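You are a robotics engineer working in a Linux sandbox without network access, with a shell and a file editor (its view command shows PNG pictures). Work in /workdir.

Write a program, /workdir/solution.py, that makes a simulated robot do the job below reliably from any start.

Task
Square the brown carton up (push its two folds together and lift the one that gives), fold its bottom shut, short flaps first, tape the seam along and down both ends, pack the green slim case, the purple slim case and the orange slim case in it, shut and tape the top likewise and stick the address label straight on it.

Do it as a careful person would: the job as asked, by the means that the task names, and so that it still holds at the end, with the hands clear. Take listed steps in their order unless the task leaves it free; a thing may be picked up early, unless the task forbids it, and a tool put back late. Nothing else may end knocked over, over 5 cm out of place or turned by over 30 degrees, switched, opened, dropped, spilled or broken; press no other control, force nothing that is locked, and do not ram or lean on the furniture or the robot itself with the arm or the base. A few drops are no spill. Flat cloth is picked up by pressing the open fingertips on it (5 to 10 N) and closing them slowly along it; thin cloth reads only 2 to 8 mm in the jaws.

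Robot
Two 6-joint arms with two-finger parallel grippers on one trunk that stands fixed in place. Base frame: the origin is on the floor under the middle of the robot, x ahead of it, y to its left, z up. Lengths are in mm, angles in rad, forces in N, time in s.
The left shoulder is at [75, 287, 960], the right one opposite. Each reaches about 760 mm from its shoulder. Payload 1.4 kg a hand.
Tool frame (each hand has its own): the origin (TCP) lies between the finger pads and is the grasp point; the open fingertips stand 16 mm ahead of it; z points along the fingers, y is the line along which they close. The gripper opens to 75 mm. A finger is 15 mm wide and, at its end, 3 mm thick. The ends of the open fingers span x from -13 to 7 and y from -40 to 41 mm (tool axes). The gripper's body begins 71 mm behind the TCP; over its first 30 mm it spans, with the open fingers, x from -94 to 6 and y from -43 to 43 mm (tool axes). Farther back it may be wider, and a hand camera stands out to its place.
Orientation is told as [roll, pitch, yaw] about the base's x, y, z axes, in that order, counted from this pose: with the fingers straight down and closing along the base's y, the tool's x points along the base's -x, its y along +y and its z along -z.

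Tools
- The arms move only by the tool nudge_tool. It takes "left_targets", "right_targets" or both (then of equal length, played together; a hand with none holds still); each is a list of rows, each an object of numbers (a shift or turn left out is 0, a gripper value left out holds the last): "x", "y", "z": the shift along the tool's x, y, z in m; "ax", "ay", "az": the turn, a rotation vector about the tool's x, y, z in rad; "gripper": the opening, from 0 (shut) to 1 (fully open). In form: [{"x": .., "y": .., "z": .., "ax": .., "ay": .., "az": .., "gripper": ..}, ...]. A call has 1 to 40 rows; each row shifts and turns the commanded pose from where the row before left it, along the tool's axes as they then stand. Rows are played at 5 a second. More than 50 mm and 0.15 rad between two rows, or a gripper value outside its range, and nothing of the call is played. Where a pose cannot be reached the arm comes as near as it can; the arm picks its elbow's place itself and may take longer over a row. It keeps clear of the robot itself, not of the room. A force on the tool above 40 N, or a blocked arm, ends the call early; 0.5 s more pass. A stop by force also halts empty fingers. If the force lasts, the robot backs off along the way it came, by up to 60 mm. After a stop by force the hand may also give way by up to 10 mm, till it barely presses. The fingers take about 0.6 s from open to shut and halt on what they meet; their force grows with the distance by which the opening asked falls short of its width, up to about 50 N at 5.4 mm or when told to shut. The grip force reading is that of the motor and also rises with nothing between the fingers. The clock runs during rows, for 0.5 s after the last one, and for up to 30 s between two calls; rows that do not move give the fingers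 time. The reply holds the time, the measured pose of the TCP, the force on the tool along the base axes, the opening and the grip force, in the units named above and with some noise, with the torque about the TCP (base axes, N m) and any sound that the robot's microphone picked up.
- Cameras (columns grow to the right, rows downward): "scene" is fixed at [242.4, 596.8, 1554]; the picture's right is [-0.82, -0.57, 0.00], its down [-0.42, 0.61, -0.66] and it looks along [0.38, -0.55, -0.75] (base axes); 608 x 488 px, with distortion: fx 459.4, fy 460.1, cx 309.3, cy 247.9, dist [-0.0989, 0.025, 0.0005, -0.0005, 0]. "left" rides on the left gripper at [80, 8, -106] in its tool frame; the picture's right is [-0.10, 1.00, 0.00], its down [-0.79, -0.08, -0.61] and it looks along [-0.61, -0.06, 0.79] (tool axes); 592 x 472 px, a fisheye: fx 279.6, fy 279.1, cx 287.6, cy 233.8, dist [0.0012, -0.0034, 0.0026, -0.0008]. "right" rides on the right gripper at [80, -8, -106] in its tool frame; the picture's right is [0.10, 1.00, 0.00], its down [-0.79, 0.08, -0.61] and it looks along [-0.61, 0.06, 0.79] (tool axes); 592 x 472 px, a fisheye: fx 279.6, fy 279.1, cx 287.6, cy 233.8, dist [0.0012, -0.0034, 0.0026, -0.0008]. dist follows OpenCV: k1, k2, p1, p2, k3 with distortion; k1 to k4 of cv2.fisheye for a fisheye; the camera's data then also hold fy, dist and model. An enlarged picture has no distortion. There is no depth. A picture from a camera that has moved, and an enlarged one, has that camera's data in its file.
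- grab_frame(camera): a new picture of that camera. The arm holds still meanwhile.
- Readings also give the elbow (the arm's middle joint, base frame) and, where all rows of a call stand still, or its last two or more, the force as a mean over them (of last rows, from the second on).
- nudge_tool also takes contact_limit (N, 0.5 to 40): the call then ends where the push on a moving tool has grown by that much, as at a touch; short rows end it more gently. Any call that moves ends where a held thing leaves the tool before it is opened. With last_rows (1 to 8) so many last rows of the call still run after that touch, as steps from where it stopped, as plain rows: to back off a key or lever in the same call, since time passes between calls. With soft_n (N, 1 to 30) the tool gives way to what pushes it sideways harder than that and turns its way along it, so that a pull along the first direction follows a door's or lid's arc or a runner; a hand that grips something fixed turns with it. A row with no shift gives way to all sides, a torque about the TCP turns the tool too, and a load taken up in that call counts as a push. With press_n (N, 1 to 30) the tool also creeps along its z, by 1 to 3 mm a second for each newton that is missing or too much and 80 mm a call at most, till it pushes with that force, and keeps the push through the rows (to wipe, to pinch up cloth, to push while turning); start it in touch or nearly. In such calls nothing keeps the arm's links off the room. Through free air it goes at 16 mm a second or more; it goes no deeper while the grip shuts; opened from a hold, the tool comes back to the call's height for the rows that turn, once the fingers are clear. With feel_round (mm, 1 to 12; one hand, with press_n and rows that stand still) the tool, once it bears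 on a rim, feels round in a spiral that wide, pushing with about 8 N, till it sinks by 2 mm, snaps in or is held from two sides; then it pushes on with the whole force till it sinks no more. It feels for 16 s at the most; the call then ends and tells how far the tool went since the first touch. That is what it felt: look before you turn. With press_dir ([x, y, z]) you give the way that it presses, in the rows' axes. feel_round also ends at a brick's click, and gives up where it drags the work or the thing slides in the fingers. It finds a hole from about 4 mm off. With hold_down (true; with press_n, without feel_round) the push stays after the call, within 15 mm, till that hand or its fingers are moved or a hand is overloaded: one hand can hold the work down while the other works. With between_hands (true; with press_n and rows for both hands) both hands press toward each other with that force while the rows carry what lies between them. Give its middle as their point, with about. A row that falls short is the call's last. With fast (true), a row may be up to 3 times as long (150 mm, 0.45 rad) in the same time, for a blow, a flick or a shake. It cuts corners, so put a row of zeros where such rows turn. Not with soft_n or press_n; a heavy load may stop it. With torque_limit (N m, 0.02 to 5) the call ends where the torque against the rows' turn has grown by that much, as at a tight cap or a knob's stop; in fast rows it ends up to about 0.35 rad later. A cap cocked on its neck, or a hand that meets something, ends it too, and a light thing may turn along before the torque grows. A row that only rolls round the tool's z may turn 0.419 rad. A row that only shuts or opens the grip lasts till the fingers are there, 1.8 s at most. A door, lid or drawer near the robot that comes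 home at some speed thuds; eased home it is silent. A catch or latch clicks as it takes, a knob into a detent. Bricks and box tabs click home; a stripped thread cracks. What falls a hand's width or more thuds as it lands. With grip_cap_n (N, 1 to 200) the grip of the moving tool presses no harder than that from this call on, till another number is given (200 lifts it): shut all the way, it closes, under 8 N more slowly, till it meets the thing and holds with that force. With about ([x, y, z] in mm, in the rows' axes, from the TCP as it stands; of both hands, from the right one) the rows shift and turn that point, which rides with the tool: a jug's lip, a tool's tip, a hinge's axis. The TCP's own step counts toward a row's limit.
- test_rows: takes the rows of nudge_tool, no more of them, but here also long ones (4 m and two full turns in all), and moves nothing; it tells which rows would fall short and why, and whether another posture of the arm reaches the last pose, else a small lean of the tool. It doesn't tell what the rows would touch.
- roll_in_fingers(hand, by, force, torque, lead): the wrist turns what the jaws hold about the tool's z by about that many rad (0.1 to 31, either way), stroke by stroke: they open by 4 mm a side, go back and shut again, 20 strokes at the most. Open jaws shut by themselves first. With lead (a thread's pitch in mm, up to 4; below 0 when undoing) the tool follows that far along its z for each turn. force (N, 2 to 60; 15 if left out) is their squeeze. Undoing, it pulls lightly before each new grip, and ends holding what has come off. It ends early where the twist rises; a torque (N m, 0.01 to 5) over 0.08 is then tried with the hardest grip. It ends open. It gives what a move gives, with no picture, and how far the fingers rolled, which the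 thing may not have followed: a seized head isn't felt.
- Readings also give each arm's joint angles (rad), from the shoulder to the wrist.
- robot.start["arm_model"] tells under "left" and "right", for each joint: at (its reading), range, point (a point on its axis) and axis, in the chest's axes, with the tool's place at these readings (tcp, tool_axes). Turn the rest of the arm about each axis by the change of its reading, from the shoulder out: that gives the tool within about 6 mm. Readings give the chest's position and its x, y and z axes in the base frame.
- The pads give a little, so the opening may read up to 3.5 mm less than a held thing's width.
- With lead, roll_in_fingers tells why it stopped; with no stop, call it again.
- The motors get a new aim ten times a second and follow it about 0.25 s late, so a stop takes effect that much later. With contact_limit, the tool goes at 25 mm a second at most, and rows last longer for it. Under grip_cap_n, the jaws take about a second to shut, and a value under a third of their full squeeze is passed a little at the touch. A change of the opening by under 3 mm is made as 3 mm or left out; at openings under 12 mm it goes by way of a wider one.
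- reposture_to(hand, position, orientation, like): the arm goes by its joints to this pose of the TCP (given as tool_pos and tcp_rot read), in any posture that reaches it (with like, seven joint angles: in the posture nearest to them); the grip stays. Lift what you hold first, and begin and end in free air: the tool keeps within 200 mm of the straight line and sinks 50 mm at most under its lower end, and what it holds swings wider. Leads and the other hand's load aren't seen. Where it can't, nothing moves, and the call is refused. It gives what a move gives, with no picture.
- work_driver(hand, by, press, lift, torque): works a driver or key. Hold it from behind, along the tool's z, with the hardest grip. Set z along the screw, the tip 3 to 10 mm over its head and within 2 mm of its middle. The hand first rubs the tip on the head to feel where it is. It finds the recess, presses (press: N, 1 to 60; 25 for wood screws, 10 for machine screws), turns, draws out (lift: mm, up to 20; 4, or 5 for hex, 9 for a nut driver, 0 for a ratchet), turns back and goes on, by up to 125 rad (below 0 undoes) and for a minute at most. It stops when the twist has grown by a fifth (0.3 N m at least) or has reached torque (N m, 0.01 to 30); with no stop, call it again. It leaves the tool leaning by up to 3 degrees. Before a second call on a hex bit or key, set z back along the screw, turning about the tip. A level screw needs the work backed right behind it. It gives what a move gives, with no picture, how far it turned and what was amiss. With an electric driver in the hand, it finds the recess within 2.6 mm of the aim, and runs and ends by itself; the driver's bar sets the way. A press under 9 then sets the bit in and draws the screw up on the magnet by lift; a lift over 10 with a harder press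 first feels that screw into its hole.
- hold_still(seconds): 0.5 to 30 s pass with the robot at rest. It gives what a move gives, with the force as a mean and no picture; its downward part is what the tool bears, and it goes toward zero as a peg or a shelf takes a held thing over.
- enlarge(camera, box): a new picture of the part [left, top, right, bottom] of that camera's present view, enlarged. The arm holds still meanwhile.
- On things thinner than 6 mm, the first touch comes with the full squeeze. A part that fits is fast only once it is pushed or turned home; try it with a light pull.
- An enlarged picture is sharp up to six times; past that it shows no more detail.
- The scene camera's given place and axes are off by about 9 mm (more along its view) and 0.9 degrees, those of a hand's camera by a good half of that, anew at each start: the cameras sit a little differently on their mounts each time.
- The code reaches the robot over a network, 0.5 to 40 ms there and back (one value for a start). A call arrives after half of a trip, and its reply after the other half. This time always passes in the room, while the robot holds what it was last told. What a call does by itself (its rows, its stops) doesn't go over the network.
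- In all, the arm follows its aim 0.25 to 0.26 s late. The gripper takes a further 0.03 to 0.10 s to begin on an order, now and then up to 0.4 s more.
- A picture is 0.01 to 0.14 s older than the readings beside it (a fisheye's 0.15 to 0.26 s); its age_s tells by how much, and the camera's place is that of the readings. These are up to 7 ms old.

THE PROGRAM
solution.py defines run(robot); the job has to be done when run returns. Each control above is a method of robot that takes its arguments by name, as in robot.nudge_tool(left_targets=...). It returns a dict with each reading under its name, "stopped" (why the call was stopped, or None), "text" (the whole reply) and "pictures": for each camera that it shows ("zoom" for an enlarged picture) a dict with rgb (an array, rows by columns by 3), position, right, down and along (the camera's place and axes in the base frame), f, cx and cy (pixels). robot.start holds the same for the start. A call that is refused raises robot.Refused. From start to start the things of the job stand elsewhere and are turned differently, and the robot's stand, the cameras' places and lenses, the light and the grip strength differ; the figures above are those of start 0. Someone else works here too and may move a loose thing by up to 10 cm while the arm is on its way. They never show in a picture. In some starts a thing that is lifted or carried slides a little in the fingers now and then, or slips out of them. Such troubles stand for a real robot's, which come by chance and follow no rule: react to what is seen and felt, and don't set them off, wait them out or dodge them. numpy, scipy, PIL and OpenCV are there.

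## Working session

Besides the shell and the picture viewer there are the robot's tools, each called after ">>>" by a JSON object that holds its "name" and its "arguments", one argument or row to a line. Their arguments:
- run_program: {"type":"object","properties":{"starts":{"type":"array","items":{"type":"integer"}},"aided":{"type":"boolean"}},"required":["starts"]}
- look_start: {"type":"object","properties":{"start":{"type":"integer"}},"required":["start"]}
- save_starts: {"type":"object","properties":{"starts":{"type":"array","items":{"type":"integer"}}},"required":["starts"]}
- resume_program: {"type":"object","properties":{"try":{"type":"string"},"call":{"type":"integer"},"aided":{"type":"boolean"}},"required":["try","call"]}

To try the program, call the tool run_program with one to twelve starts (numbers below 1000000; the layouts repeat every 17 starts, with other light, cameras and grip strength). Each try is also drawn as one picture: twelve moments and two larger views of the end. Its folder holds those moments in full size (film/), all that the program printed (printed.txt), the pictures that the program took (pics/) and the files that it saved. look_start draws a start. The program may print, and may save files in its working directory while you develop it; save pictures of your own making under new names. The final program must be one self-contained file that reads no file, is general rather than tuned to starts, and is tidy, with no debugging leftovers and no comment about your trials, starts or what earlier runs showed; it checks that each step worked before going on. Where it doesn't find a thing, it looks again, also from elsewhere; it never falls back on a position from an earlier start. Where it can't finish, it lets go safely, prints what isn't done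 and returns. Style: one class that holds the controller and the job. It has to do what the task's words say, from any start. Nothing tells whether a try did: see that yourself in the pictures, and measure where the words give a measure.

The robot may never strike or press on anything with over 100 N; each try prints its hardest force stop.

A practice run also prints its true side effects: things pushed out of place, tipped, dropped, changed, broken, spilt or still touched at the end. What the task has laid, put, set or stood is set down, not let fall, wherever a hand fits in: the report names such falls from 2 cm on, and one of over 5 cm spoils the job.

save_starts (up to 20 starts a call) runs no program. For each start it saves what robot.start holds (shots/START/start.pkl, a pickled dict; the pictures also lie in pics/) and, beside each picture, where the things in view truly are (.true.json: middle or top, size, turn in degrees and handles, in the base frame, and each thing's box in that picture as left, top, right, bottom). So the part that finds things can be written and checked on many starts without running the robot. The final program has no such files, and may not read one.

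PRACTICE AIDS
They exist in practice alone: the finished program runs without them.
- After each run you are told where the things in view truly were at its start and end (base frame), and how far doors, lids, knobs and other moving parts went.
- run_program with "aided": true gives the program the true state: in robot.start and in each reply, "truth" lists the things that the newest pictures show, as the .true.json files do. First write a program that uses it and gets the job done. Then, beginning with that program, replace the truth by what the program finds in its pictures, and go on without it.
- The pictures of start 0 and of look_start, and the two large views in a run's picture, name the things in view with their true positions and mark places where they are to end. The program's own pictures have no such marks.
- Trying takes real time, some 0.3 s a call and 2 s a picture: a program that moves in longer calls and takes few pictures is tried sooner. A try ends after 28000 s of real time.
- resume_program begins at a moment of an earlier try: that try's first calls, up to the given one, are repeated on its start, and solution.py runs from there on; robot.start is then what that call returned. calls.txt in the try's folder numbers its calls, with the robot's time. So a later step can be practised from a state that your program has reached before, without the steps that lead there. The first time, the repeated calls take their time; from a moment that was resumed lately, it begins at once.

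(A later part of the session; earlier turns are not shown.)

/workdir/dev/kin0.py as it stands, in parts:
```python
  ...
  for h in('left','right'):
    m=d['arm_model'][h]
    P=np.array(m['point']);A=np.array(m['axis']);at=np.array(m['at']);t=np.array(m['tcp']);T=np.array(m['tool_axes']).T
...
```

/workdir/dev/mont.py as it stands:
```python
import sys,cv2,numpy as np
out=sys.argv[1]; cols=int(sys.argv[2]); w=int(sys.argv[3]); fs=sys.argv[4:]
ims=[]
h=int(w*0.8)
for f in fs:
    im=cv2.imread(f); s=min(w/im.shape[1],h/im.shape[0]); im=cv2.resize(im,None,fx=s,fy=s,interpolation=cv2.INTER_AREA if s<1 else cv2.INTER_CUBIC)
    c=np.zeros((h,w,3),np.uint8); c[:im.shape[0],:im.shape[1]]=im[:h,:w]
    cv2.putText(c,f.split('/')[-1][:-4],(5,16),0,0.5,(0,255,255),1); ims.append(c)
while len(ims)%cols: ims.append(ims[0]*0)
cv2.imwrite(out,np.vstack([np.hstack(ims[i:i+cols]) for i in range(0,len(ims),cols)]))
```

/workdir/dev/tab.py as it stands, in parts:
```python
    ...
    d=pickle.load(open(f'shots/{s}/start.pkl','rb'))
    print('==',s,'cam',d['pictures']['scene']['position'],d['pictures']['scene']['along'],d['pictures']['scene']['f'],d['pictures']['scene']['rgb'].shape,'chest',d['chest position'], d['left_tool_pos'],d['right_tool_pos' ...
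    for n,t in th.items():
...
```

```bash
cd /workdir
cat > dev/kin.py <<'E'
import numpy as np
from scipy.spatial.transform import Rotation as Ro
PI=np.pi
R0=np.diag([-1.,1,-1])
LO=np.array([-2.583,-1.536,0.035,-1.536,0.035,-2.059]);HI=np.array([3.019,2.059,3.054,1.536,3.107,2.059])
SG={'left':1,'right':-1}
def rot(axis,a):
    axis=np.asarray(axis,float); return Ro.from_rotvec(axis/np.linalg.norm(axis)*a).as_matrix()
def Rx(a): return rot([1,0,0],a)
def Ry(a): return rot([0,1,0],a)
def Rz(a): return rot([0,0,1],a)
def rv(R): return Ro.from_matrix(R).as_rotvec()
def rpy2R(r): return Ro.from_euler('xyz',r).as_matrix()@R0
def R2rpy(R): return Ro.from_matrix(R@R0).as_euler('xyz')
def unit(v): v=np.asarray(v,float); return v/np.linalg.norm(v)
def frame(z,y=None,x=None):
    z=unit(z)
    if y is not None:
        y=unit(np.asarray(y,float)-z*np.dot(y,z)); x=np.cross(y,z)
    else:
        x=unit(np.asarray(x,float)-z*np.dot(x,z)); y=np.cross(z,x)
    return np.c_[x,y,z]
def chain(h,q):
    s=SG[h]; b=np.array([60,300*s,960.])
    A=Rz(-s*q[0]); p2=b+A@[20,0,0]
    B=A@Ry(q[1]); p3=p2+B@[0,0,264]
    C=B@Ry(q[2]); p4=p3+C@[-60,0,245]
    D=C@Ry(q[3]); p5=p4+D@[0,0,74]
    E=D@Rx(-s*(q[4]-PI/2))
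    F=E@Rz(-s*q[5])
    p=p5+F@[44,0,166.3]
    return [b,p2,p3,p4,p5,p5],[np.array([0,0,-s]),A[:,1],A[:,1],A[:,1],-s*D[:,0],-s*E[:,2]],p,F
def fk(h,q): return chain(h,q)[2:]
def jac(h,q):
    P,A,p,_=chain(h,q)
    return np.array([np.r_[np.cross(a,(p-o)/1000),a] for o,a in zip(P,A)]).T
def ik(h,p,R):
    """joint angles and margin to limits (rad; reach counted as well)"""
    s=SG[h]; w=np.asarray(p)-R@[44,0,166.3]-[60,300*s,960]
    yaw=np.arctan2(w[1],w[0]); M=Rz(-yaw)@R; z=M[:,2]
    pitch=np.arctan2(z[0],z[2])
    if pitch<-0.5: pitch+=2*PI
    side=-np.arcsin(np.clip(z[1],-1,1))
    N=Rx(-side)@Ry(-pitch)@M; roll=np.arctan2(N[1,0],N[0,0])
    r=np.hypot(w[0],w[1])-20-74*np.sin(pitch); zz=w[2]-74*np.cos(pitch)
    L=np.hypot(60,245); d=np.hypot(r,zz)
    c=(d*d-264**2-L*L)/(2*264*L)
    e=np.arccos(np.clip(c,-1,1))
    q2=np.arctan2(r,zz)-np.arctan2(L*np.sin(e),264+L*np.cos(e)); q3=e+np.arctan2(60,245)
    q=np.array([-s*yaw,q2,q3,pitch-q2-q3,PI/2-s*side,-s*roll])
    return q,min((q-LO).min(),(HI-q).min(),(264+L-d)/100)
def q6(j): j=list(j); return np.array(j[:2]+j[3:])
if __name__=='__main__':
    import pickle
    for s in (0,3,8):
        d=pickle.load(open(f'/workdir/shots/{s}/start.pkl','rb'))
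        for h in SG:
            q=q6(d[h+'_joint angles']); p,R=fk(h,q)
            print(p-d[h+'_tool_pos'],rv(R@rpy2R(d[h+'_tcp_rot']).T),np.abs(ik(h,p,R)[0]-q).max())
    rng=np.random.default_rng(0)
    for h in SG:
        q=np.array([.3,.5,1.4,.6,.7,1.1]); p,R=fk(h,q); print(ik(h,p,R))
        J=jac(h,q)
        for i in range(6):
            dq=np.zeros(6);dq[i]=1e-5;p1,R1=fk(h,q+dq); assert np.allclose(np.r_[(p1-p)/1000,rv(R1@R.T)]/1e-5,J[:,i],atol=1e-3),i
E
python3 dev/kin.py
cat > dev/base.py <<'E'
import numpy as np, pickle, os, sys, json, cv2
from kin import *
np.set_printoptions(precision=1,suppress=True,linewidth=170)
H=('left','right')
def V(*a): return np.array(a,float)
D=np.radians
class Base:
    def __init__(s,robot,resume=None):
        s.robot=robot; s.r={}; s.n=0; s.hist=[]; s.lf=open('log.txt','w'); s.truth={}
        s.r.update(robot.start)
        if resume:
            t,c=resume
            for e in pickle.load(open(f'/workdir/runs/{t}/hist.pkl','rb')):
                if e['n']<=c: s.r={**s.r,**e['r']}; s.cmd=dict(e['cmd']); s.hist.append(e)
            s.n=c
        else:
            s.cmd={h:s.pose(h) for h in H}
        s.note_truth(robot.start)
    def note_truth(s,r):
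        for t in r.get('truth') or []: s.truth[t['name']]=t
    def log(s,*a): print(*a,file=s.lf,flush=True)
    def pose(s,h): return np.array(s.r[h+'_tool_pos']),rpy2R(s.r[h+'_tcp_rot'])
    def call(s,name,**k):
        r=getattr(s.robot,name)(**k); s.n+=1
        s.r.update({a:b for a,b in r.items() if a not in('pictures',)}); s.note_truth(r)
        s.last=r
        return r
    def record(s,tag=''):
        s.hist.append(dict(n=s.n,tag=tag,cmd=dict(s.cmd),r={a:b for a,b in s.r.items() if a not in('pictures','arm_model')}))
        pickle.dump(s.hist,open('hist.pkl','wb'))
    def show(s,tag,hands):
        for h in hands:
            p,R=s.pose(h); c,C=s.cmd[h]
            s.log(f"#{s.n} t={s.r['clock']} {tag} {h[0]} p{p} e{p-c} r{np.degrees(rv(R@C.T))} F{np.array(s.r[h+'_force'])} g{s.r[h+'_grip_width']}/{s.r[h+'_grip_force']}")
        for l in s.last['text'].split('\n'):
            if not l.startswith(('clock','left_','right_','chest','left joints','right joints')): s.log('     >>',l[:260])
    def play(s,tag='',**k):
        """left/right: list of (p,R,grip or None), one per row"""
        paths={h:k.pop(h) for h in H if h in k}; paths={h:v for h,v in paths.items() if v}
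        n=max(len(v) for v in paths.values())
        for h in paths: paths[h]=list(paths[h])+[paths[h][-1]]*(n-len(paths[h]))
        for i0 in range(0,n,40):
            args={}
            for h,v in paths.items():
                p,R=s.cmd[h]; rows=[]
                for w in v[i0:i0+40]:
                    d=R.T@(w[0]-p)/1000; a=rv(R.T@w[1])
                    row=dict(zip(('x','y','z','ax','ay','az'),map(float,np.r_[d,a])))
                    if len(w)>2 and w[2] is not None: row['gripper']=float(np.clip(w[2]/75,0,1))
                    rows.append(row); p,R=w[0],w[1]
                args[h+'_targets']=rows
            r=s.call('nudge_tool',**args,**k)
            free=not(r['stopped'] or 'press_n' in k or 'soft_n' in k)
            for h,v in paths.items():
                w=v[min(i0+40,n)-1]
                s.cmd[h]=(np.array(w[0]),w[1]) if free else s.resync(h,v[i0:i0+40])
            s.record(tag); s.show(tag,paths)
            if r['stopped']: return r
        return r
    def resync(s,h,v):
        p,R=s.pose(h)
        pts=[s.cmd[h]]+[w[:2] for w in v]; best=(1e9,None)
        for a,b in zip(pts,pts[1:]):
            d=b[0]-a[0]; t=np.clip((p-a[0])@d/max(d@d,1e-9),0,1); c=a[0]+t*d
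            if np.linalg.norm(p-c)<best[0]: best=(np.linalg.norm(p-c),(c,a[1]@Ro.from_rotvec(t*rv(a[1].T@b[1])).as_matrix()))
        return best[1] if best[0]<8 else (p,best[1][1])
    def seg(s,a,b,step=30,turn=0.12,n=None):
        d=b[0]-a[0]; w=rv(a[1].T@b[1])
        n=n or max(1,int(np.ceil(max(np.linalg.norm(d)/step,np.linalg.norm(w)/turn))))
        g=b[2] if len(b)>2 else None
        return [(a[0]+d*i/n,a[1]@Ro.from_rotvec(w*i/n).as_matrix(),g) for i in range(1,n+1)]
    def go(s,tag='',step=30,turn=0.12,rest=1,**k):
        """left/right: waypoint or list of waypoints (p,R[,grip])"""
        W={h:(k.pop(h)) for h in H if h in k}
        W={h:([v] if isinstance(v,tuple) else v) for h,v in W.items()}
        m=max(map(len,W.values())); cur={h:s.cmd[h] for h in W}; P={h:[] for h in W}
        for i in range(m):
            nx={}
            for h,v in W.items():
                w=v[min(i,len(v)-1)]
                nx[h]=(cur[h][0] if w[0] is None else np.array(w[0],float),cur[h][1] if w[1] is None else w[1],w[2] if len(w)>2 else None)
            n=max(len(s.seg(cur[h],nx[h],step,turn)) for h in W)
            for h in W: P[h]+=s.seg(cur[h],nx[h],n=n); cur[h]=nx[h]
        for h in W:
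            mg=min(ik(h,w[0],w[1])[1] for w in P[h])
            if mg<0: s.log('   !! margin',h,round(mg,2),np.round(ik(h,*min(P[h],key=lambda w:ik(h,w[0],w[1])[1])[:2])[0],2).tolist())
            P[h]+=[P[h][-1]]*rest
        return s.play(tag,**P,**k)
    def grip(s,h,w,rows=3,**k): return s.play('grip',**{h:[(*s.cmd[h],w)]*rows},**k)
    def by(s,h,d,tag='by',**k): return s.go(tag,**{h:(s.cmd[h][0]+d,None)},**k)
    def jump(s,h,p,R,**k):
        r=s.call('reposture_to',hand=h,position=[float(a) for a in p],orientation=[float(a) for a in R2rpy(R)],**k)
        s.cmd[h]=(np.array(p,float),R); s.record('jump'); s.show('jump',[h]); return r
    def wait(s,t):
        s.call('hold_still',seconds=t); s.record('wait'); s.show('wait',H)
    def pic(s,cam,name=None,box=None):
        r=s.call('enlarge',camera=cam,box=[int(b) for b in box]) if box is not None else s.call('grab_frame',camera=cam)
        s.record('pic'); p=r['pictures']['zoom' if box is not None else cam]
        nm=f'p{s.n:03d}_{name or cam}'
        cv2.imwrite(nm+'.png',p['rgb'][:,:,::-1]); pickle.dump(dict(p,truth=r.get('truth')),open(nm+'.pkl','wb'))
        if r.get('truth'):
            s.log(f'#{s.n} T',' | '.join(f"{t['name'].replace('brown carton ','').replace(' flap','')}:"+(f"{t['now']:.0f}" if 'now' in t else f"{[int(x) for x in t.get('centre',t.get('top'))]} y{t['yaw']:.0f} t{t.get('tilt')}") for t in r['truth'] if s.keep(t['name'])))
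        return p
    def keep(s,n): return 'carton' in n or 'gun' in n
    def zoom(s,p,half,name=None):
        c=s.robot.start['pictures']['scene'] if 'scene' in (s.robot.start.get('pictures') or {}) else s.scene
        u=project(c,[p])[0]; d=(np.asarray(p)-c['position'])@c['along']; w=half*c['f']/d
        x0=np.clip(u[0]-w,0,608-2*w); y0=np.clip(u[1]-w*.8,0,488-1.6*w)
        return s.pic('scene',name or 'zoom',[max(x0,0),max(y0,0),min(x0+2*w,608),min(y0+1.6*w,488)])
def project(c,P):
    P=np.asarray(P,float)-c['position']; x=P@c['right'];y=P@c['down'];z=P@c['along']
    m=c.get('model')
    if m=='fisheye':
        r=np.hypot(x,y)+1e-9; t=np.arctan2(r,z); k=c['dist']; td=t*(1+k[0]*t**2+k[1]*t**4+k[2]*t**6+k[3]*t**8); x,y=x/r*td,y/r*td
    else:
        x,y=x/z,y/z
        if m:
            k=c['dist']; r2=x*x+y*y; f=1+k[0]*r2+k[1]*r2**2+k[4]*r2**3
            x,y=x*f+2*k[2]*x*y+k[3]*(r2+2*x*x),y*f+k[2]*(r2+2*y*y)+2*k[3]*x*y
    return np.stack([c['f']*x+c['cx'],c.get('fy',c['f'])*y+c['cy']],-1)
def rays(c,U):
    U=np.asarray(U,float).reshape(-1,2); x=(U[:,0]-c['cx'])/c['f']; y=(U[:,1]-c['cy'])/c.get('fy',c['f']); m=c.get('model')
    if m=='fisheye':
        td=np.hypot(x,y)+1e-9; t=td.copy(); k=c['dist']
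        for _ in range(6): t=td/(1+k[0]*t**2+k[1]*t**4+k[2]*t**6+k[3]*t**8)
        d=np.c_[x/td*np.sin(t),y/td*np.sin(t),np.cos(t)]
    else:
        if m: x,y=cv2.undistortPoints(np.c_[x,y][:,None],np.eye(3),np.array(c['dist']))[:,0].T
        d=np.c_[x,y,np.ones_like(x)]
    d=d@np.array([c['right'],c['down'],c['along']]); return d/np.linalg.norm(d,axis=1)[:,None]
def onz(c,U,z):
    d=rays(c,U); return c['position']+d*((z-c['position'][2])/d[:,2])[:,None]
def mk(robot,start,resume=None,cls=Base):
    b=cls(robot,resume); b.scene=pickle.load(open(f'/workdir/shots/{start}/start.pkl','rb'))['pictures']['scene']; return b
E
cat > solution.py <<'E'
import sys; sys.path.insert(0,'/workdir/dev')
from base import *
def run(robot):
    b=mk(robot,4)
    # gripper shape
    b.go(left=(V(430,330,900),R0),right=(V(400,-200,950),R0))
    b.zoom(V(440,330,1000),170,'g1'); b.pic('left')
    b.go(left=(V(430,330,900),Rz(D(50))@R0,0)); b.zoom(V(440,330,970),130,'g2'); b.pic('left')
    b.go(left=(V(430,330,900),Rz(D(-40))@R0,0)); b.zoom(V(440,330,970),130,'g3')
    b.go(left=(V(560,400,900),Rz(D(30))@Ry(D(-80))@R0,75)); b.zoom(V(480,360,900),160,'g4')
    b.go(left=(V(560,400,900),Rz(D(30))@Ry(D(-80))@R0@Rz(D(80)),0)); b.zoom(V(480,360,900),160,'g5')
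    b.go(left=(V(560,400,900),Rz(D(30))@Ry(D(-80))@R0@Rz(D(-80)),0)); b.zoom(V(480,360,900),160,'g6')
    b.go(left=(V(520,470,860),R0,75)); b.pic('left')
    b.go(left=(V(560,520,860),Ry(D(10))@R0,75)); b.pic('left')
E
```

```text
[-0.15772792  0.25725757 -0.53662566] [ 5.81901288e-04  8.80000473e-04 -6.03090055e-05] 1.1102230246251565e-15
[ 0.13270536 -0.04888675  0.17403119] [-0.00073848 -0.00087763 -0.0019447 ] 5.551115123125783e-16
[-0.1357554   0.02865916  0.43835209] [ 0.00050587  0.00108832 -0.00010546] 3.3306690738754696e-16
[ 0.31796864 -0.192203    0.20716673] [-5.46669811e-04 -2.02753445e-03  1.60565565e-05] 4.440892098500626e-16
[ 0.1112004   0.30599547 -0.0711309 ] [-2.00293342e-05 -8.62168600e-04 -4.09168843e-07] 4.440892098500626e-16
[0.11156555 0.0975321  0.07524974] [ 6.58269122e-04 -4.22335389e-04 -2.14725037e-06] 8.881784197001252e-16
(array([0.3, 0.5, 1.4, 0.6, 0.7, 1.1]), np.float64(0.6650000000000005))
(array([0.3, 0.5, 1.4, 0.6, 0.7, 1.1]), np.float64(0.6650000000000005))
```

>>> {"name": "run_program", "arguments": {
  "starts": [4],
  "aided": true
}}

```text
start 4: the program ran to its end; ended at 27 s after 18 calls; force stops 0; side effects: none; picture: runs/005_start4/film.png
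truly, at the start (base frame, mm): brown carton middle [435.0, 235.0, 742.0], turned -90.0 degrees; green slim case middle [317.0, -175.0, 759.0], turned -90.0 degrees; brown carton inside top [390.0, 235.0, 828.0], turned -90.0 degrees; purple slim case middle [401.0, -175.0, 759.0], turned -90.0 degrees; orange slim case middle [485.0, -175.0, 759.0], turned -90.0 degrees; address label middle [605.0, -180.0, 815.0], turned -90.0 degrees; brown carton right bottom flap middle [345.0, 40.0, 745.0], turned to -0.0 degrees (shut 90.0, open 0.0); brown carton back bottom flap middle [341.0, 65.0, 752.0], turned to 0.0 degrees (shut 90.0, open 0.0); brown carton back wall middle [435.0, 65.0, 752.0], turned to 178.0 degrees (shut 90.0, open 0.0); brown carton front bottom flap middle [341.0, 235.0, 742.0], turned to 0.0 degrees (shut 90.0, open 0.0); brown carton left bottom flap middle [345.0, 260.0, 749.0], turned to 0.0 degrees (shut 90.0, open 0.0); brown carton back top flap middle [529.0, 65.0, 752.0], turned to 0.0 degrees (shut 90.0, open 0.0); brown carton left wall middle [435.0, 260.0, 749.0], turned to 2.0 degrees (shut 90.0, open 0.0); label feeder middle [631.0, -180.0, 777.0], turned -90.0 degrees; brown carton front top flap middle [529.0, 235.0, 742.0], turned to 0.0 degrees (shut 90.0, open 0.0); brown carton left top flap middle [525.0, 260.0, 749.0], turned to 0.0 degrees (shut 90.0, open 0.0)
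truly, at the end (base frame, mm): brown carton middle [435.0, 235.0, 742.0], turned -90.0 degrees; green slim case middle [317.0, -175.0, 759.0], turned -90.0 degrees; brown carton inside top [390.0, 235.0, 828.0], turned -90.0 degrees; purple slim case middle [401.0, -175.0, 759.0], turned -90.0 degrees; orange slim case middle [485.0, -175.0, 759.0], turned -90.0 degrees; address label middle [605.0, -180.0, 815.0], turned -90.0 degrees; red tape gun middle [469.0, 484.0, 769.0], turned 10.0 degrees; brown carton left top flap middle [525.0, 260.0, 749.0], turned to 0.0 degrees (shut 90.0, open 0.0); brown carton left wall middle [435.0, 260.0, 749.0], turned to 2.0 degrees (shut 90.0, open 0.0); brown carton front top flap middle [529.0, 235.0, 742.0], turned to 0.0 degrees (shut 90.0, open 0.0); brown carton left bottom flap middle [345.0, 260.0, 749.0], turned to 0.0 degrees (shut 90.0, open 0.0); label feeder middle [631.0, -180.0, 777.0], turned -90.0 degrees; brown carton front bottom flap middle [341.0, 235.0, 742.0], turned to 0.0 degrees (shut 90.0, open 0.0); brown carton right wall middle [435.0, 40.0, 745.0], turned to 2.0 degrees (shut 90.0, open 0.0); brown carton right bottom flap middle [345.0, 40.0, 745.0], turned to -0.0 degrees (shut 90.0, open 0.0); brown carton back wall middle [435.0, 65.0, 752.0], turned to 178.0 degrees (shut 90.0, open 0.0)
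truly, parts that move: brown carton right bottom flap turns from 90 (shut) to 0 (open) degrees: -0 at the start, -0 to -0 on the way, -0 at the end; brown carton back bottom flap turns from 90 (shut) to 0 (open) degrees: 0 at the start, 0 to 0 on the way, 0 at the end; brown carton back wall turns from 90 (shut) to 0 (open) degrees: 178 at the start, 178 to 178 on the way, 178 at the end; brown carton front bottom flap turns from 90 (shut) to 0 (open) degrees: 0 at the start, 0 to 0 on the way, 0 at the end; brown carton left bottom flap turns from 90 (shut) to 0 (open) degrees: 0 at the start, 0 to 0 on the way, 0 at the end; brown carton back top flap turns from 90 (shut) to 0 (open) degrees: 0 at the start, 0 to 0 on the way, 0 at the end; brown carton left wall turns from 90 (shut) to 0 (open) degrees: 2 at the start, 2 to 2 on the way, 2 at the end; brown carton front top flap turns from 90 (shut) to 0 (open) degrees: 0 at the start, 0 to 0 on the way, 0 at the end
```

```bash
cd /workdir; grep -v ' T ' runs/005_start4/log.txt; python3 dev/mont.py dev/a.png 4 480 runs/005_start4/p0*.png
```

```text
#1 t=3.0  l p[425.  326.3 904.4] e[-5.  -3.7  4.4] r[-0.1  0.3  0.3] F[-5.2  0.2 -0.4] g75.1/0.1
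#1 t=3.0  r p[ 393.4 -198.5  953.4] e[-6.6  1.5  3.4] r[ 0.2  0.6 -0.2] F[-7.4 -1.6 -1.8] g75.1/0.0
#4 t=5.5  l p[429.6 326.9 895. ] e[-0.4 -3.1 -5. ] r[-0.4  1.2 -1.5] F[6.1 0.3 0.7] g0.0/41.8
#7 t=9.2  l p[428.6 331.7 894. ] e[-1.4  1.7 -6. ] r[-0.1  1.3  1.4] F[7.2 0.7 0.5] g0.0/42.0
#9 t=13.0  l p[559.4 401.  903.6] e[-0.6  1.   3.6] r[ 0.3  0.8 -0.4] F[-1.9  1.   2.3] g74.7/0.1
#11 t=16.2  l p[556.8 402.3 900.3] e[-3.2  2.3  0.3] r[-0.9  0.3  0. ] F[-3.2  1.5  3.6] g0.0/41.5
#13 t=21.9  l p[563.4 398.2 907.7] e[ 3.4 -1.8  7.7] r[ 1.2 -0.1 -0.2] F[0.2 0.  3.1] g0.0/41.4
   !! margin left -0.15 [-0.33, 1.3, 0.24, 1.6, 1.57, -0.33]
#15 t=26.3  l p[523.8 468.  867.7] e[ 3.8 -2.   7.7] r[-2.4 -6.3  5.9] F[-4.  -1.6  0.3] g74.7/0.0
     >> left hand out of reach, approached as far as the arm can: row 19 (row 19: joint 4 at its end (1 is at the shoulder); short by 4.0 mm and 0.105 rad)
   !! margin left -1.02 [-0.37, 1.36, 0.24, 1.7, 1.63, -0.36]
#17 t=27.1  l p[521.4 468.9 869.3] e[-38.6 -51.1   9.3] r[ -1.4 -15.8   5.7] F[-4.9 -0.4  0.8] g74.7/0.1
     >> left hand out of reach, approached as far as the arm can: row 1 (row 1: joint 4 at its end (1 is at the shoulder); short by 21.0 mm and 0.052 rad)
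```

View /workdir/dev/a.png

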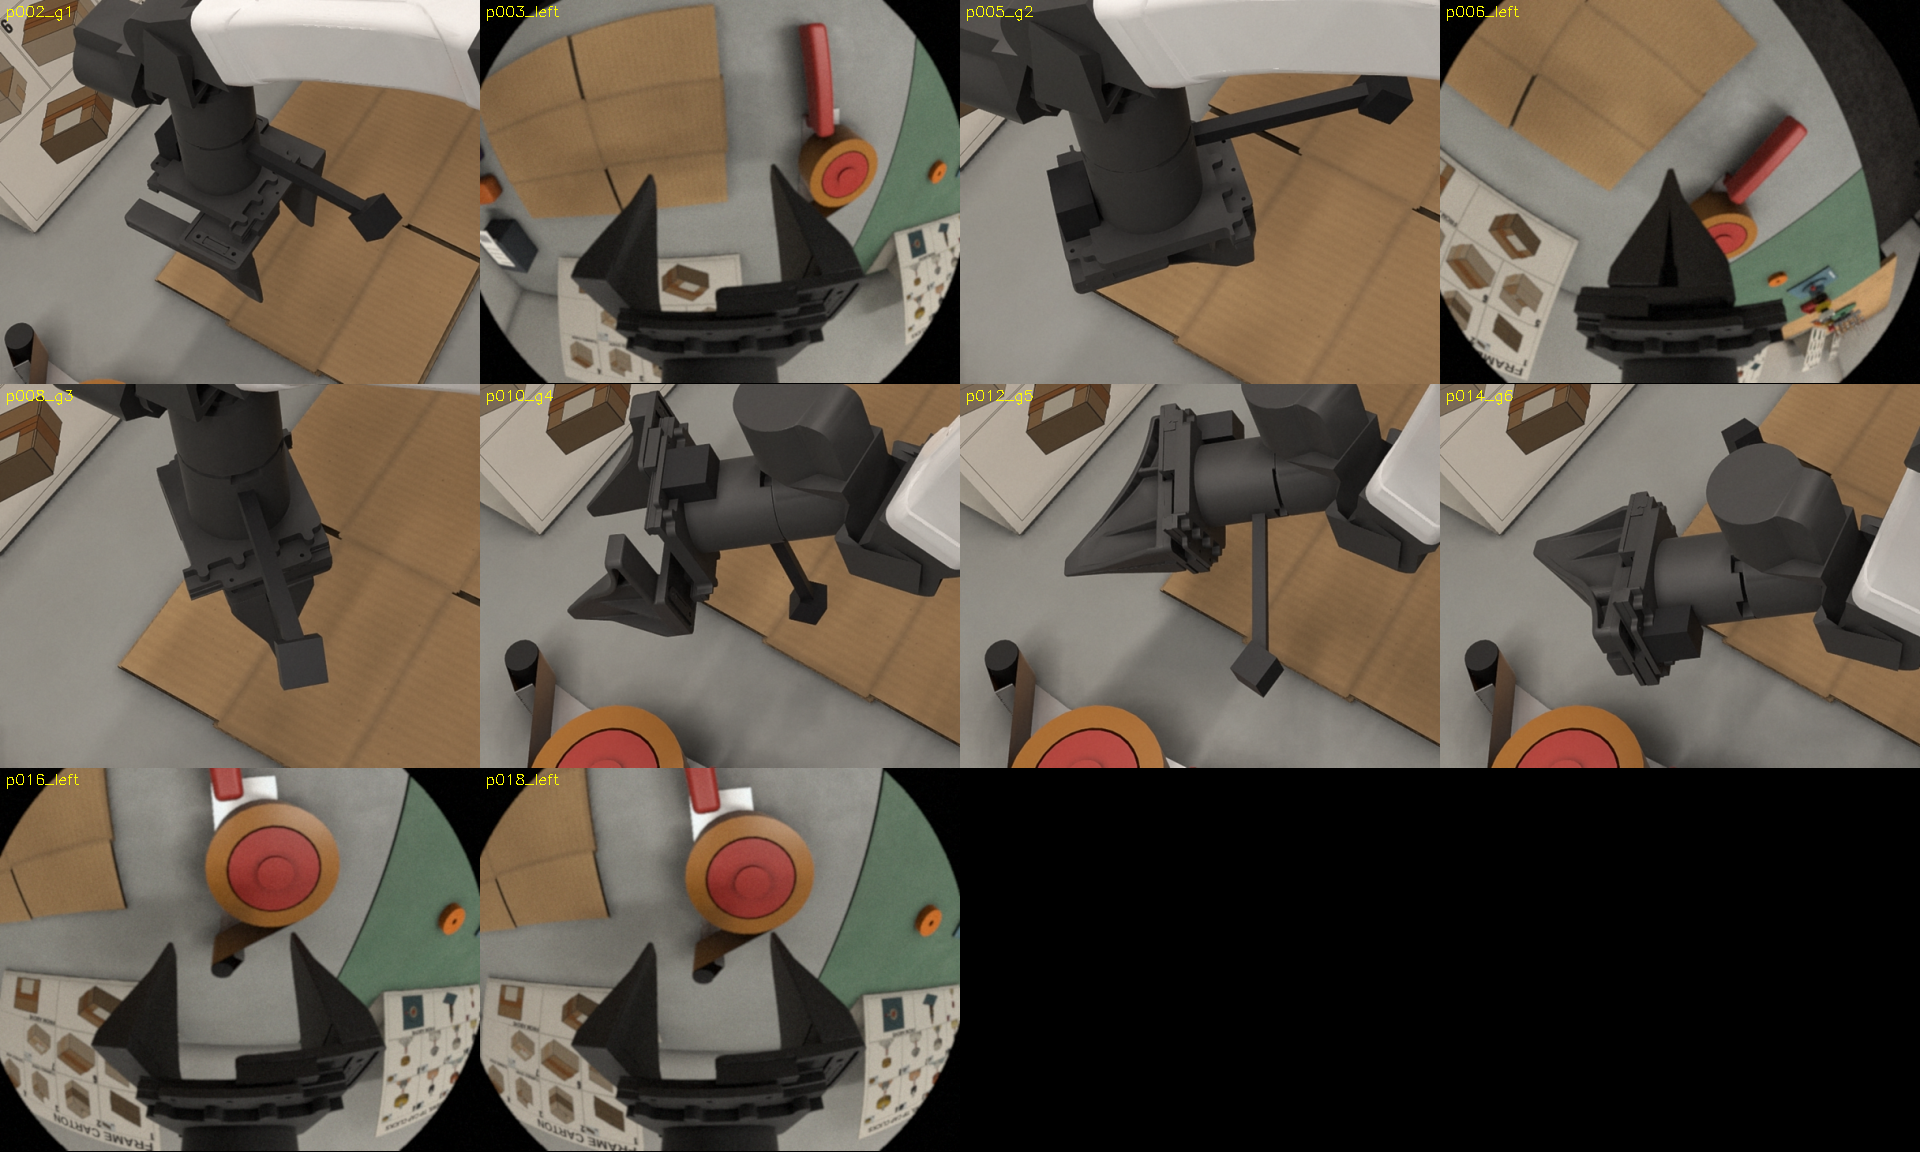

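```bash
cd /workdir; cat > solution.py <<'E'
import sys; sys.path.insert(0,'/workdir/dev')
from base import *
def run(robot):
    b=mk(robot,4)
    b.zoom(V(469,484,769),190,'gun'); b.zoom(V(590,470,769),70,'gunhead')
    b.go(left=(V(379,452,900),Rz(D(10))@R0)); b.pic('left')
    b.go(left=(V(379,452,765),Rz(D(10))@R0),step=15); b.grip('left',0,4); b.pic('left')
    b.by('left',V(0,0,120),step=15); b.pic('left'); b.zoom(V(469,484,890),190,'gunup')
    for i,(p,R) in enumerate([(V(400,330,950),Rz(D(-30))@Rx(D(-30))@R0),(V(400,330,950),Rz(D(-30))@Rx(D(50))@R0),(V(400,330,950),Rz(D(10))@Rx(D(-60))@R0),(V(400,330,950),Rz(D(40))@Ry(D(-30))@Rx(D(50))@R0)]):
        b.go(left=(p,R)); b.zoom(p+R@V(-220,0,0),80,f'h{i}'); b.zoom(p+R@V(-100,0,0),200,f'hh{i}')
    b.wait(1)
E
```

```text
(no output)
```

>>> {"name": "run_program", "arguments": {
  "starts": [4],
  "aided": true
}}

```text
start 4: the program ran to its end; ended at 26 s after 23 calls; force stops 0; side effects: parcel gun is still touched; picture: runs/006_start4/film.png
truly, at the start (base frame, mm): brown carton middle [435.0, 235.0, 742.0], turned -90.0 degrees; green slim case middle [317.0, -175.0, 759.0], turned -90.0 degrees; brown carton inside top [390.0, 235.0, 828.0], turned -90.0 degrees; purple slim case middle [401.0, -175.0, 759.0], turned -90.0 degrees; orange slim case middle [485.0, -175.0, 759.0], turned -90.0 degrees; address label middle [605.0, -180.0, 815.0], turned -90.0 degrees; brown carton right bottom flap middle [345.0, 40.0, 745.0], turned to -0.0 degrees (shut 90.0, open 0.0); brown carton back bottom flap middle [341.0, 65.0, 752.0], turned to 0.0 degrees (shut 90.0, open 0.0); brown carton back wall middle [435.0, 65.0, 752.0], turned to 178.0 degrees (shut 90.0, open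 0.0); brown carton front bottom flap middle [341.0, 235.0, 742.0], turned to 0.0 degrees (shut 90.0, open 0.0); brown carton left bottom flap middle [345.0, 260.0, 749.0], turned to 0.0 degrees (shut 90.0, open 0.0); brown carton back top flap middle [529.0, 65.0, 752.0], turned to 0.0 degrees (shut 90.0, open 0.0); brown carton left wall middle [435.0, 260.0, 749.0], turned to 2.0 degrees (shut 90.0, open 0.0); label feeder middle [631.0, -180.0, 777.0], turned -90.0 degrees; brown carton front top flap middle [529.0, 235.0, 742.0], turned to 0.0 degrees (shut 90.0, open 0.0); brown carton left top flap middle [525.0, 260.0, 749.0], turned to 0.0 degrees (shut 90.0, open 0.0)
truly, at the end (base frame, mm): brown carton middle [435.0, 235.0, 742.0], turned -90.0 degrees; green slim case middle [317.0, -175.0, 759.0], turned -90.0 degrees; brown carton inside top [390.0, 235.0, 828.0], turned -90.0 degrees; purple slim case middle [401.0, -175.0, 759.0], turned -90.0 degrees; orange slim case middle [485.0, -175.0, 759.0], turned -90.0 degrees; address label middle [605.0, -180.0, 815.0], turned -90.0 degrees; red tape gun middle [428.0, 420.0, 966.0], turned 51.0 degrees; brown carton left wall middle [435.0, 260.0, 749.0], turned to 2.0 degrees (shut 90.0, open 0.0); brown carton left bottom flap middle [345.0, 260.0, 749.0], turned to 0.0 degrees (shut 90.0, open 0.0); brown carton front bottom flap middle [341.0, 235.0, 742.0], turned to 0.0 degrees (shut 90.0, open 0.0); brown carton left top flap middle [525.0, 260.0, 749.0], turned to 0.0 degrees (shut 90.0, open 0.0); brown carton front top flap middle [529.0, 235.0, 742.0], turned to 0.0 degrees (shut 90.0, open 0.0); brown carton right bottom flap middle [345.0, 40.0, 745.0], turned to -0.0 degrees (shut 90.0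, open 0.0); brown carton back bottom flap middle [341.0, 65.0, 752.0], turned to 0.0 degrees (shut 90.0, open 0.0); brown carton back wall middle [435.0, 65.0, 752.0], turned to 178.0 degrees (shut 90.0, open 0.0); brown carton back top flap middle [529.0, 65.0, 752.0], turned to 0.0 degrees (shut 90.0, open 0.0)
truly, parts that move: brown carton right bottom flap turns from 90 (shut) to 0 (open) degrees: -0 at the start, -0 to -0 on the way, -0 at the end; brown carton back bottom flap turns from 90 (shut) to 0 (open) degrees: 0 at the start, 0 to 0 on the way, 0 at the end; brown carton back wall turns from 90 (shut) to 0 (open) degrees: 178 at the start, 178 to 178 on the way, 178 at the end; brown carton front bottom flap turns from 90 (shut) to 0 (open) degrees: 0 at the start, 0 to 0 on the way, 0 at the end; brown carton left bottom flap turns from 90 (shut) to 0 (open) degrees: 0 at the start, 0 to 0 on the way, 0 at the end; brown carton back top flap turns from 90 (shut) to 0 (open) degrees: 0 at the start, 0 to 0 on the way, 0 at the end; brown carton left wall turns from 90 (shut) to 0 (open) degrees: 2 at the start, 2 to 2 on the way, 2 at the end; brown carton front top flap turns from 90 (shut) to 0 (open) degrees: 0 at the start, 0 to 0 on the way, 0 at the end
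```

```bash
cd /workdir; cat > dev/last.sh <<'E'
#!/bin/bash
# usage: last.sh [cols] [width]  -> prints log of the newest run, montage in dev/a.png
cd /workdir; d=$(ls -d runs/*/ | tail -1); echo $d; cat $d/log.txt | cut -c1-${3:-330}; grep -A8 Traceback $d/printed.txt | tail -12
ls $d/p[0-9]*.png >/dev/null 2>&1 && python3 dev/mont.py dev/a.png ${1:-4} ${2:-400} $d/p[0-9]*.png
E
chmod +x dev/last.sh; dev/last.sh 4 480 | sed 's/.*T.*\(red tape[^|]*\).*/   \1/' | grep -v ' T '
```

```text
runs/006_start4/
#3 t=3.5  l p[373.1 447.3 903.3] e[-5.9 -4.7  3.3] r[-0.1  0.4  0.5] F[-4.  -1.4 -0.3] g75.1/0.1
   red tape gun:[469, 484, 769] y10 t0 
#5 t=6.1  l p[383.7 453.  774.7] e[4.7 1.  9.7] r[ 0.5 -1.   0.3] F[-0.4  0.1  1.3] g75.1/0.0
#6 t=8.1 grip l p[384.6 452.9 774.4] e[5.6 0.9 9.4] r[ 0.4 -1.  -0.1] F[0.5 0.2 4.7] g21.8/53.9
   red tape gun:[469, 483, 769] y10 t1 
#8 t=10.5 by l p[364.4 442.4 862.6] e[-14.6  -9.6 -22.4] r[-2.6  4.6  0.2] F[ 0.4 -0.1 -7.1] g21.8/54.0
   red tape gun:[447, 474, 847] y11 t6 
   red tape gun:[447, 474, 847] y11 t6 
   !! margin left -0.2 [-0.19, 0.76, 1.01, 1.74, 1.18, -0.78]
#11 t=12.6  l p[386.  365.7 926.4] e[-14.   35.7 -23.6] r[ 9.8  0.  10.6] F[-7.1 -1.4 -4.9] g21.8/53.9
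     >> left hand out of reach, approached as far as the arm can: row 7 (row 7: joint 4 at its end (1 is at the shoulder); short by 18.0 mm and 0.105 rad)
   red tape gun:[472, 353, 905] y-19 t20 
   red tape gun:[472, 353, 905] y-19 t20 
   !! margin left -0.09 [-0.16, 0.67, 1.12, 1.62, 1.26, -0.72]
#14 t=15.9  l p[384.6 356.2 918.5] e[-15.4  26.2 -31.5] r[4.2 4.7 8.3] F[ 0.9  0.7 -3.3] g21.8/53.7
   red tape gun:[474, 337, 925] y-21 t54 
   red tape gun:[474, 337, 925] y-21 t54 
   !! margin left -0.0 [-0.46, 0.7, 1.37, 1.54, 0.59, -0.54]
#17 t=20.2  l p[380.9 360.1 918.9] e[-19.1  30.1 -31.1] r[10.4  3.3  9.1] F[-5.  -4.8 -4.3] g21.8/54.0
   red tape gun:[460, 393, 894] y19 t47 
   red tape gun:[460, 393, 894] y19 t47 
   !! margin left -0.33 [0.19, 0.79, 1.1, 1.86, 2.39, 1.41]
#20 t=24.1  l p[390.4 348.7 917.8] e[ -9.6  18.7 -32.2] r[-13.2  -5.9   3.7] F[-6.1  1.5 -5.3] g21.8/53.6
     >> left hand out of reach, approached as far as the arm can: row 16 (row 16: joint 4 at its end (1 is at the shoulder); short by 1.0 mm and 0.07 rad)
   red tape gun:[429, 420, 965] y51 t43 
   red tape gun:[428, 420, 965] y51 t43 
#23 t=25.7 wait l p[389.3 349.8 919.3] e[-10.7  19.8 -30.7] r[-12.3  -6.    4.2] F[-6.7  2.2 -5.7] g21.8/54.4
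#23 t=25.7 wait r p[ 313.5 -108.7  977.2] e[0.  0.1 0. ] r[ 0.  -0.   0.1] F[0.9 0.8 0. ] g75.1/0.1
```

View /workdir/dev/a.png

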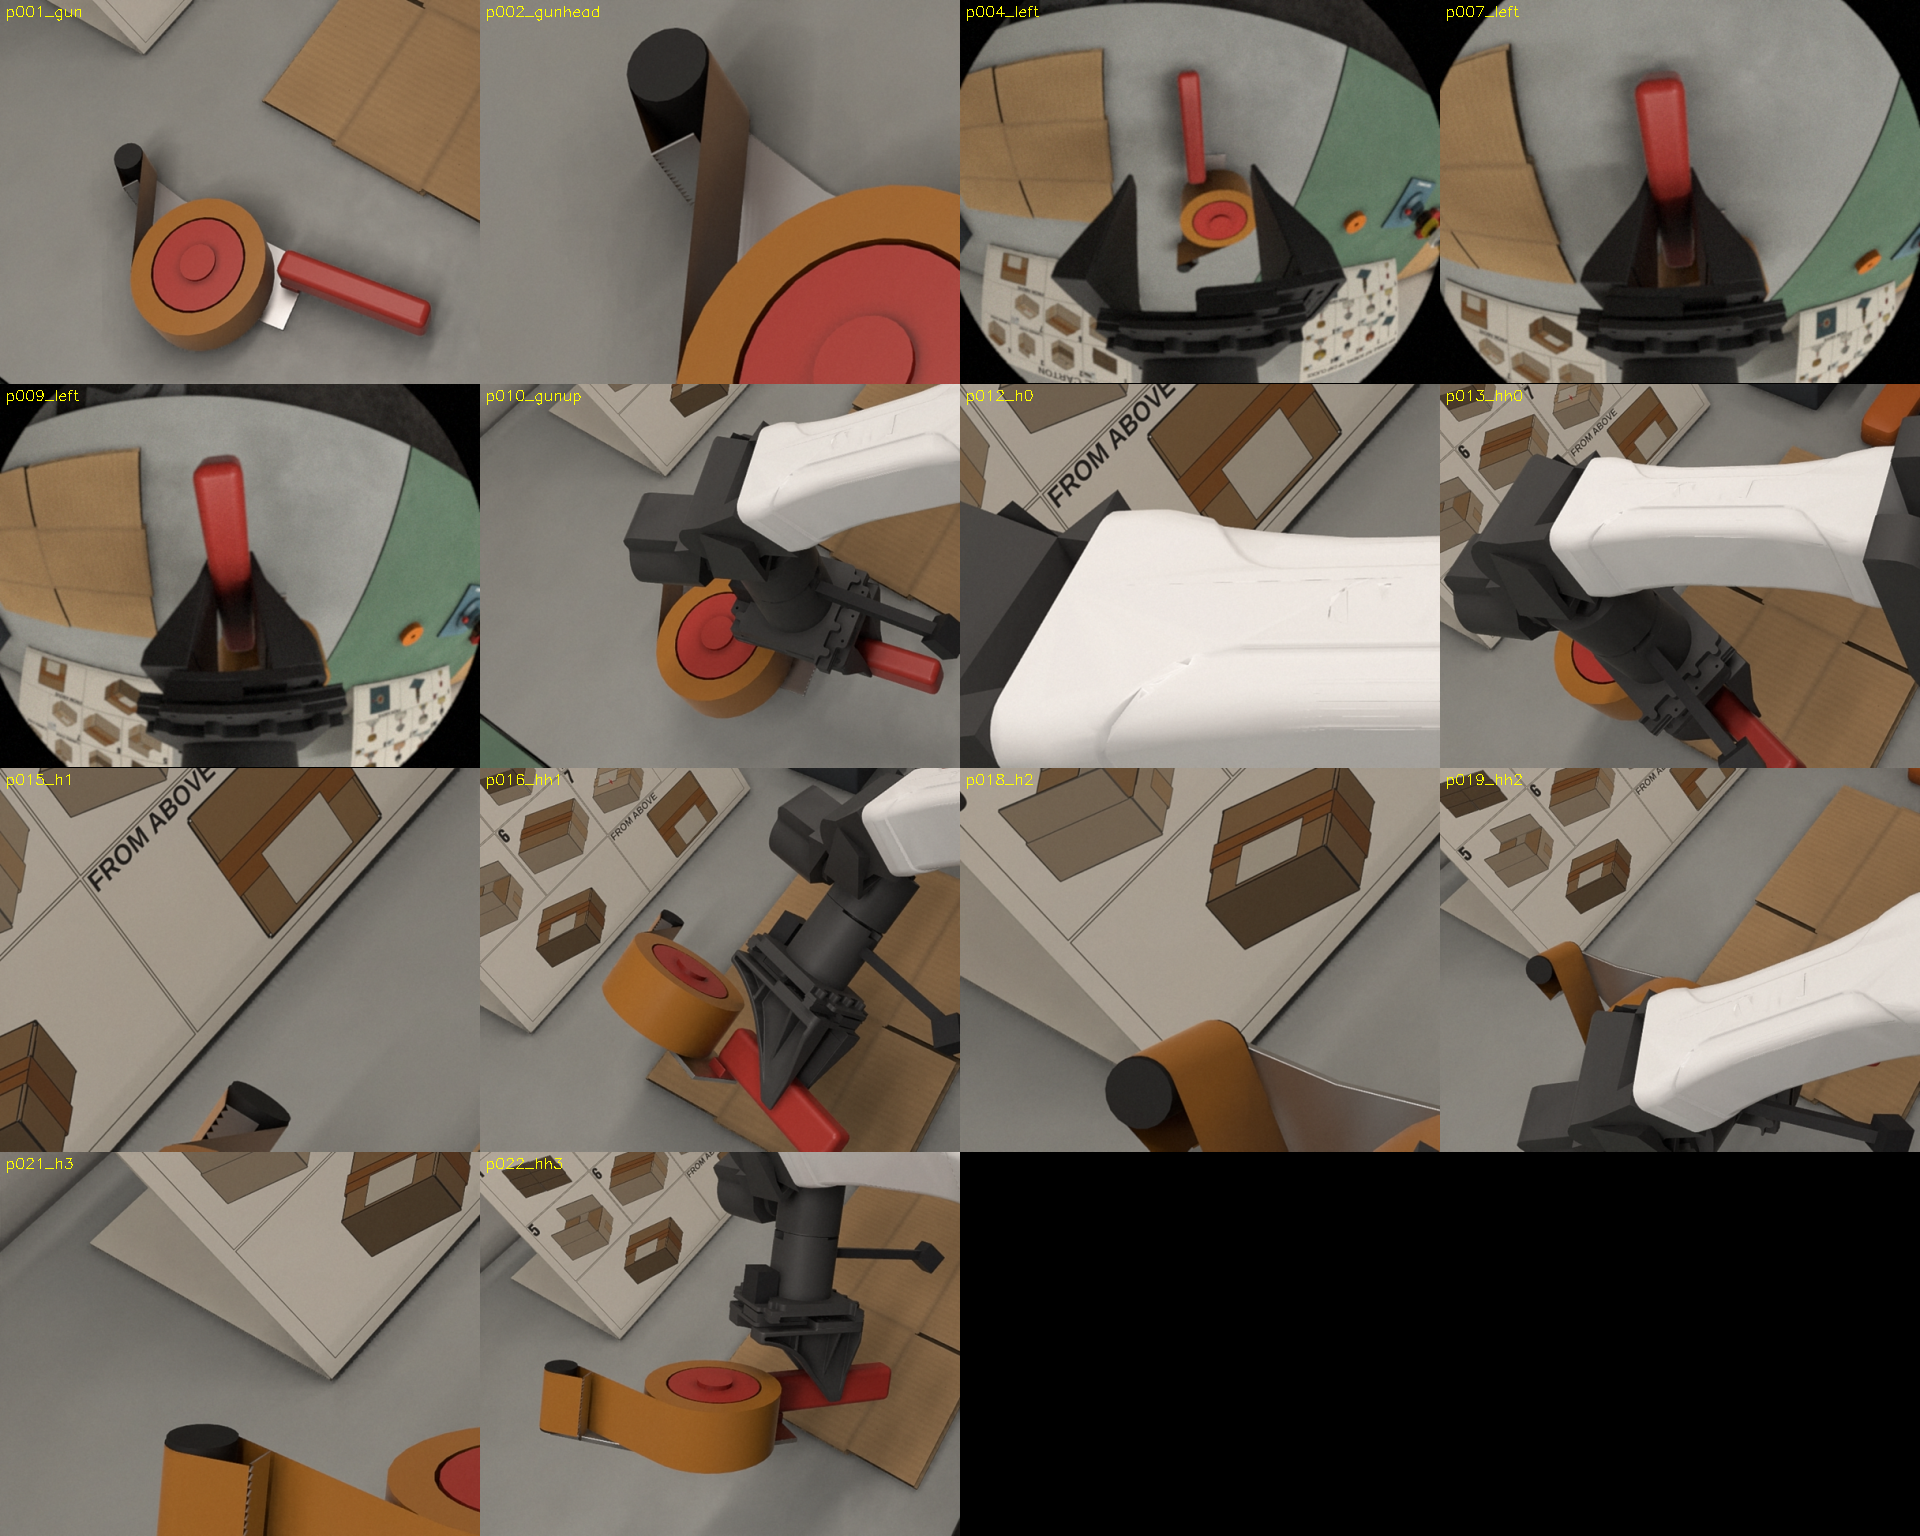

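```bash
cd /workdir; cat > solution.py <<'E'
import sys; sys.path.insert(0,'/workdir/dev')
from base import *
def tip(p,R): return (np.array(p,float)-R@V(-3,0,16),R)
def run(robot):
    b=mk(robot,4); b.keep=lambda n:'wall' in n or n=='brown carton'
    RL=Rx(D(-20))@R0; RR=Rx(D(40))@R0
    b.go(left=(*tip((435,365,820),RL),0),right=(*tip((435,-70,820),RR),0))
    b.go(left=tip((435,365,732),RL),right=tip((435,-70,732),RR),step=15); b.pic('left');b.pic('right'); b.zoom(V(435,150,800),280)
    b.go(left=tip((435,345,732),RL),right=tip((435,-45,732),RR),step=5); b.zoom(V(435,150,800),280)
    b.go(right=tip((435,-25,738),RR),step=5); b.zoom(V(435,150,800),280)
    for a in (15,30,60):
        b.go(right=tip((435,135-160*np.cos(D(a)),740+160*np.sin(D(a))),RR),step=10); b.zoom(V(435,150,800),280)
E
```

```text
(no output)
```

>>> {"name": "run_program", "arguments": {
  "starts": [4],
  "aided": true
}}

```text
start 4: the program ran to its end; ended at 16 s after 15 calls; force stops 0; side effects: none; picture: runs/007_start4/film.png
truly, at the start (base frame, mm): brown carton middle [435.0, 235.0, 742.0], turned -90.0 degrees; green slim case middle [317.0, -175.0, 759.0], turned -90.0 degrees; brown carton inside top [390.0, 235.0, 828.0], turned -90.0 degrees; purple slim case middle [401.0, -175.0, 759.0], turned -90.0 degrees; orange slim case middle [485.0, -175.0, 759.0], turned -90.0 degrees; address label middle [605.0, -180.0, 815.0], turned -90.0 degrees; brown carton right bottom flap middle [345.0, 40.0, 745.0], turned to -0.0 degrees (shut 90.0, open 0.0); brown carton back bottom flap middle [341.0, 65.0, 752.0], turned to 0.0 degrees (shut 90.0, open 0.0); brown carton back wall middle [435.0, 65.0, 752.0], turned to 178.0 degrees (shut 90.0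, open 0.0); brown carton front bottom flap middle [341.0, 235.0, 742.0], turned to 0.0 degrees (shut 90.0, open 0.0); brown carton left bottom flap middle [345.0, 260.0, 749.0], turned to 0.0 degrees (shut 90.0, open 0.0); brown carton back top flap middle [529.0, 65.0, 752.0], turned to 0.0 degrees (shut 90.0, open 0.0); brown carton left wall middle [435.0, 260.0, 749.0], turned to 2.0 degrees (shut 90.0, open 0.0); label feeder middle [631.0, -180.0, 777.0], turned -90.0 degrees; brown carton front top flap middle [529.0, 235.0, 742.0], turned to 0.0 degrees (shut 90.0, open 0.0); brown carton left top flap middle [525.0, 260.0, 749.0], turned to 0.0 degrees (shut 90.0, open 0.0)
truly, at the end (base frame, mm): brown carton middle [434.0, 249.0, 742.0], turned -90.0 degrees; green slim case middle [317.0, -175.0, 759.0], turned -90.0 degrees; brown carton inside top [390.0, 250.0, 828.0], turned -90.0 degrees; purple slim case middle [401.0, -175.0, 759.0], turned -90.0 degrees; orange slim case middle [485.0, -175.0, 759.0], turned -90.0 degrees; address label middle [605.0, -180.0, 815.0], turned -90.0 degrees; brown carton left wall middle [435.0, 274.0, 749.0], turned to 2.0 degrees (shut 90.0, open 0.0); brown carton back wall middle [433.0, 79.0, 752.0], turned to 178.0 degrees (shut 90.0, open 0.0); brown carton left top flap middle [525.0, 274.0, 749.0], turned to 0.0 degrees (shut 90.0, open 0.0); brown carton left bottom flap middle [345.0, 275.0, 749.0], turned to 0.0 degrees (shut 90.0, open 0.0); red tape gun middle [469.0, 484.0, 769.0], turned 10.0 degrees; brown carton front top flap middle [528.0, 248.0, 742.0], turned to 0.0 degrees (shut 90.0, open 0.0); brown carton front bottom flap middle [341.0, 250.0, 742.0], turned to 0.0 degrees (shut 90.0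, open 0.0); brown carton right bottom flap middle [343.0, 55.0, 745.0], turned to -0.0 degrees (shut 90.0, open 0.0); brown carton back bottom flap middle [339.0, 80.0, 752.0], turned to 0.0 degrees (shut 90.0, open 0.0); brown carton back top flap middle [527.0, 79.0, 752.0], turned to 0.0 degrees (shut 90.0, open 0.0)
truly, parts that move: brown carton right bottom flap turns from 90 (shut) to 0 (open) degrees: -0 at the start, -0 to -0 on the way, -0 at the end; brown carton back bottom flap turns from 90 (shut) to 0 (open) degrees: 0 at the start, 0 to 0 on the way, 0 at the end; brown carton back wall turns from 90 (shut) to 0 (open) degrees: 178 at the start, 178 to 178 on the way, 178 at the end; brown carton front bottom flap turns from 90 (shut) to 0 (open) degrees: 0 at the start, 0 to 0 on the way, 0 at the end; brown carton left bottom flap turns from 90 (shut) to 0 (open) degrees: 0 at the start, 0 to 0 on the way, 0 at the end; brown carton back top flap turns from 90 (shut) to 0 (open) degrees: 0 at the start, 0 to 0 on the way, 0 at the end; brown carton left wall turns from 90 (shut) to 0 (open) degrees: 2 at the start, 2 to 2 on the way, 2 at the end; brown carton front top flap turns from 90 (shut) to 0 (open) degrees: 0 at the start, 0 to 0 on the way, 0 at the end
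```

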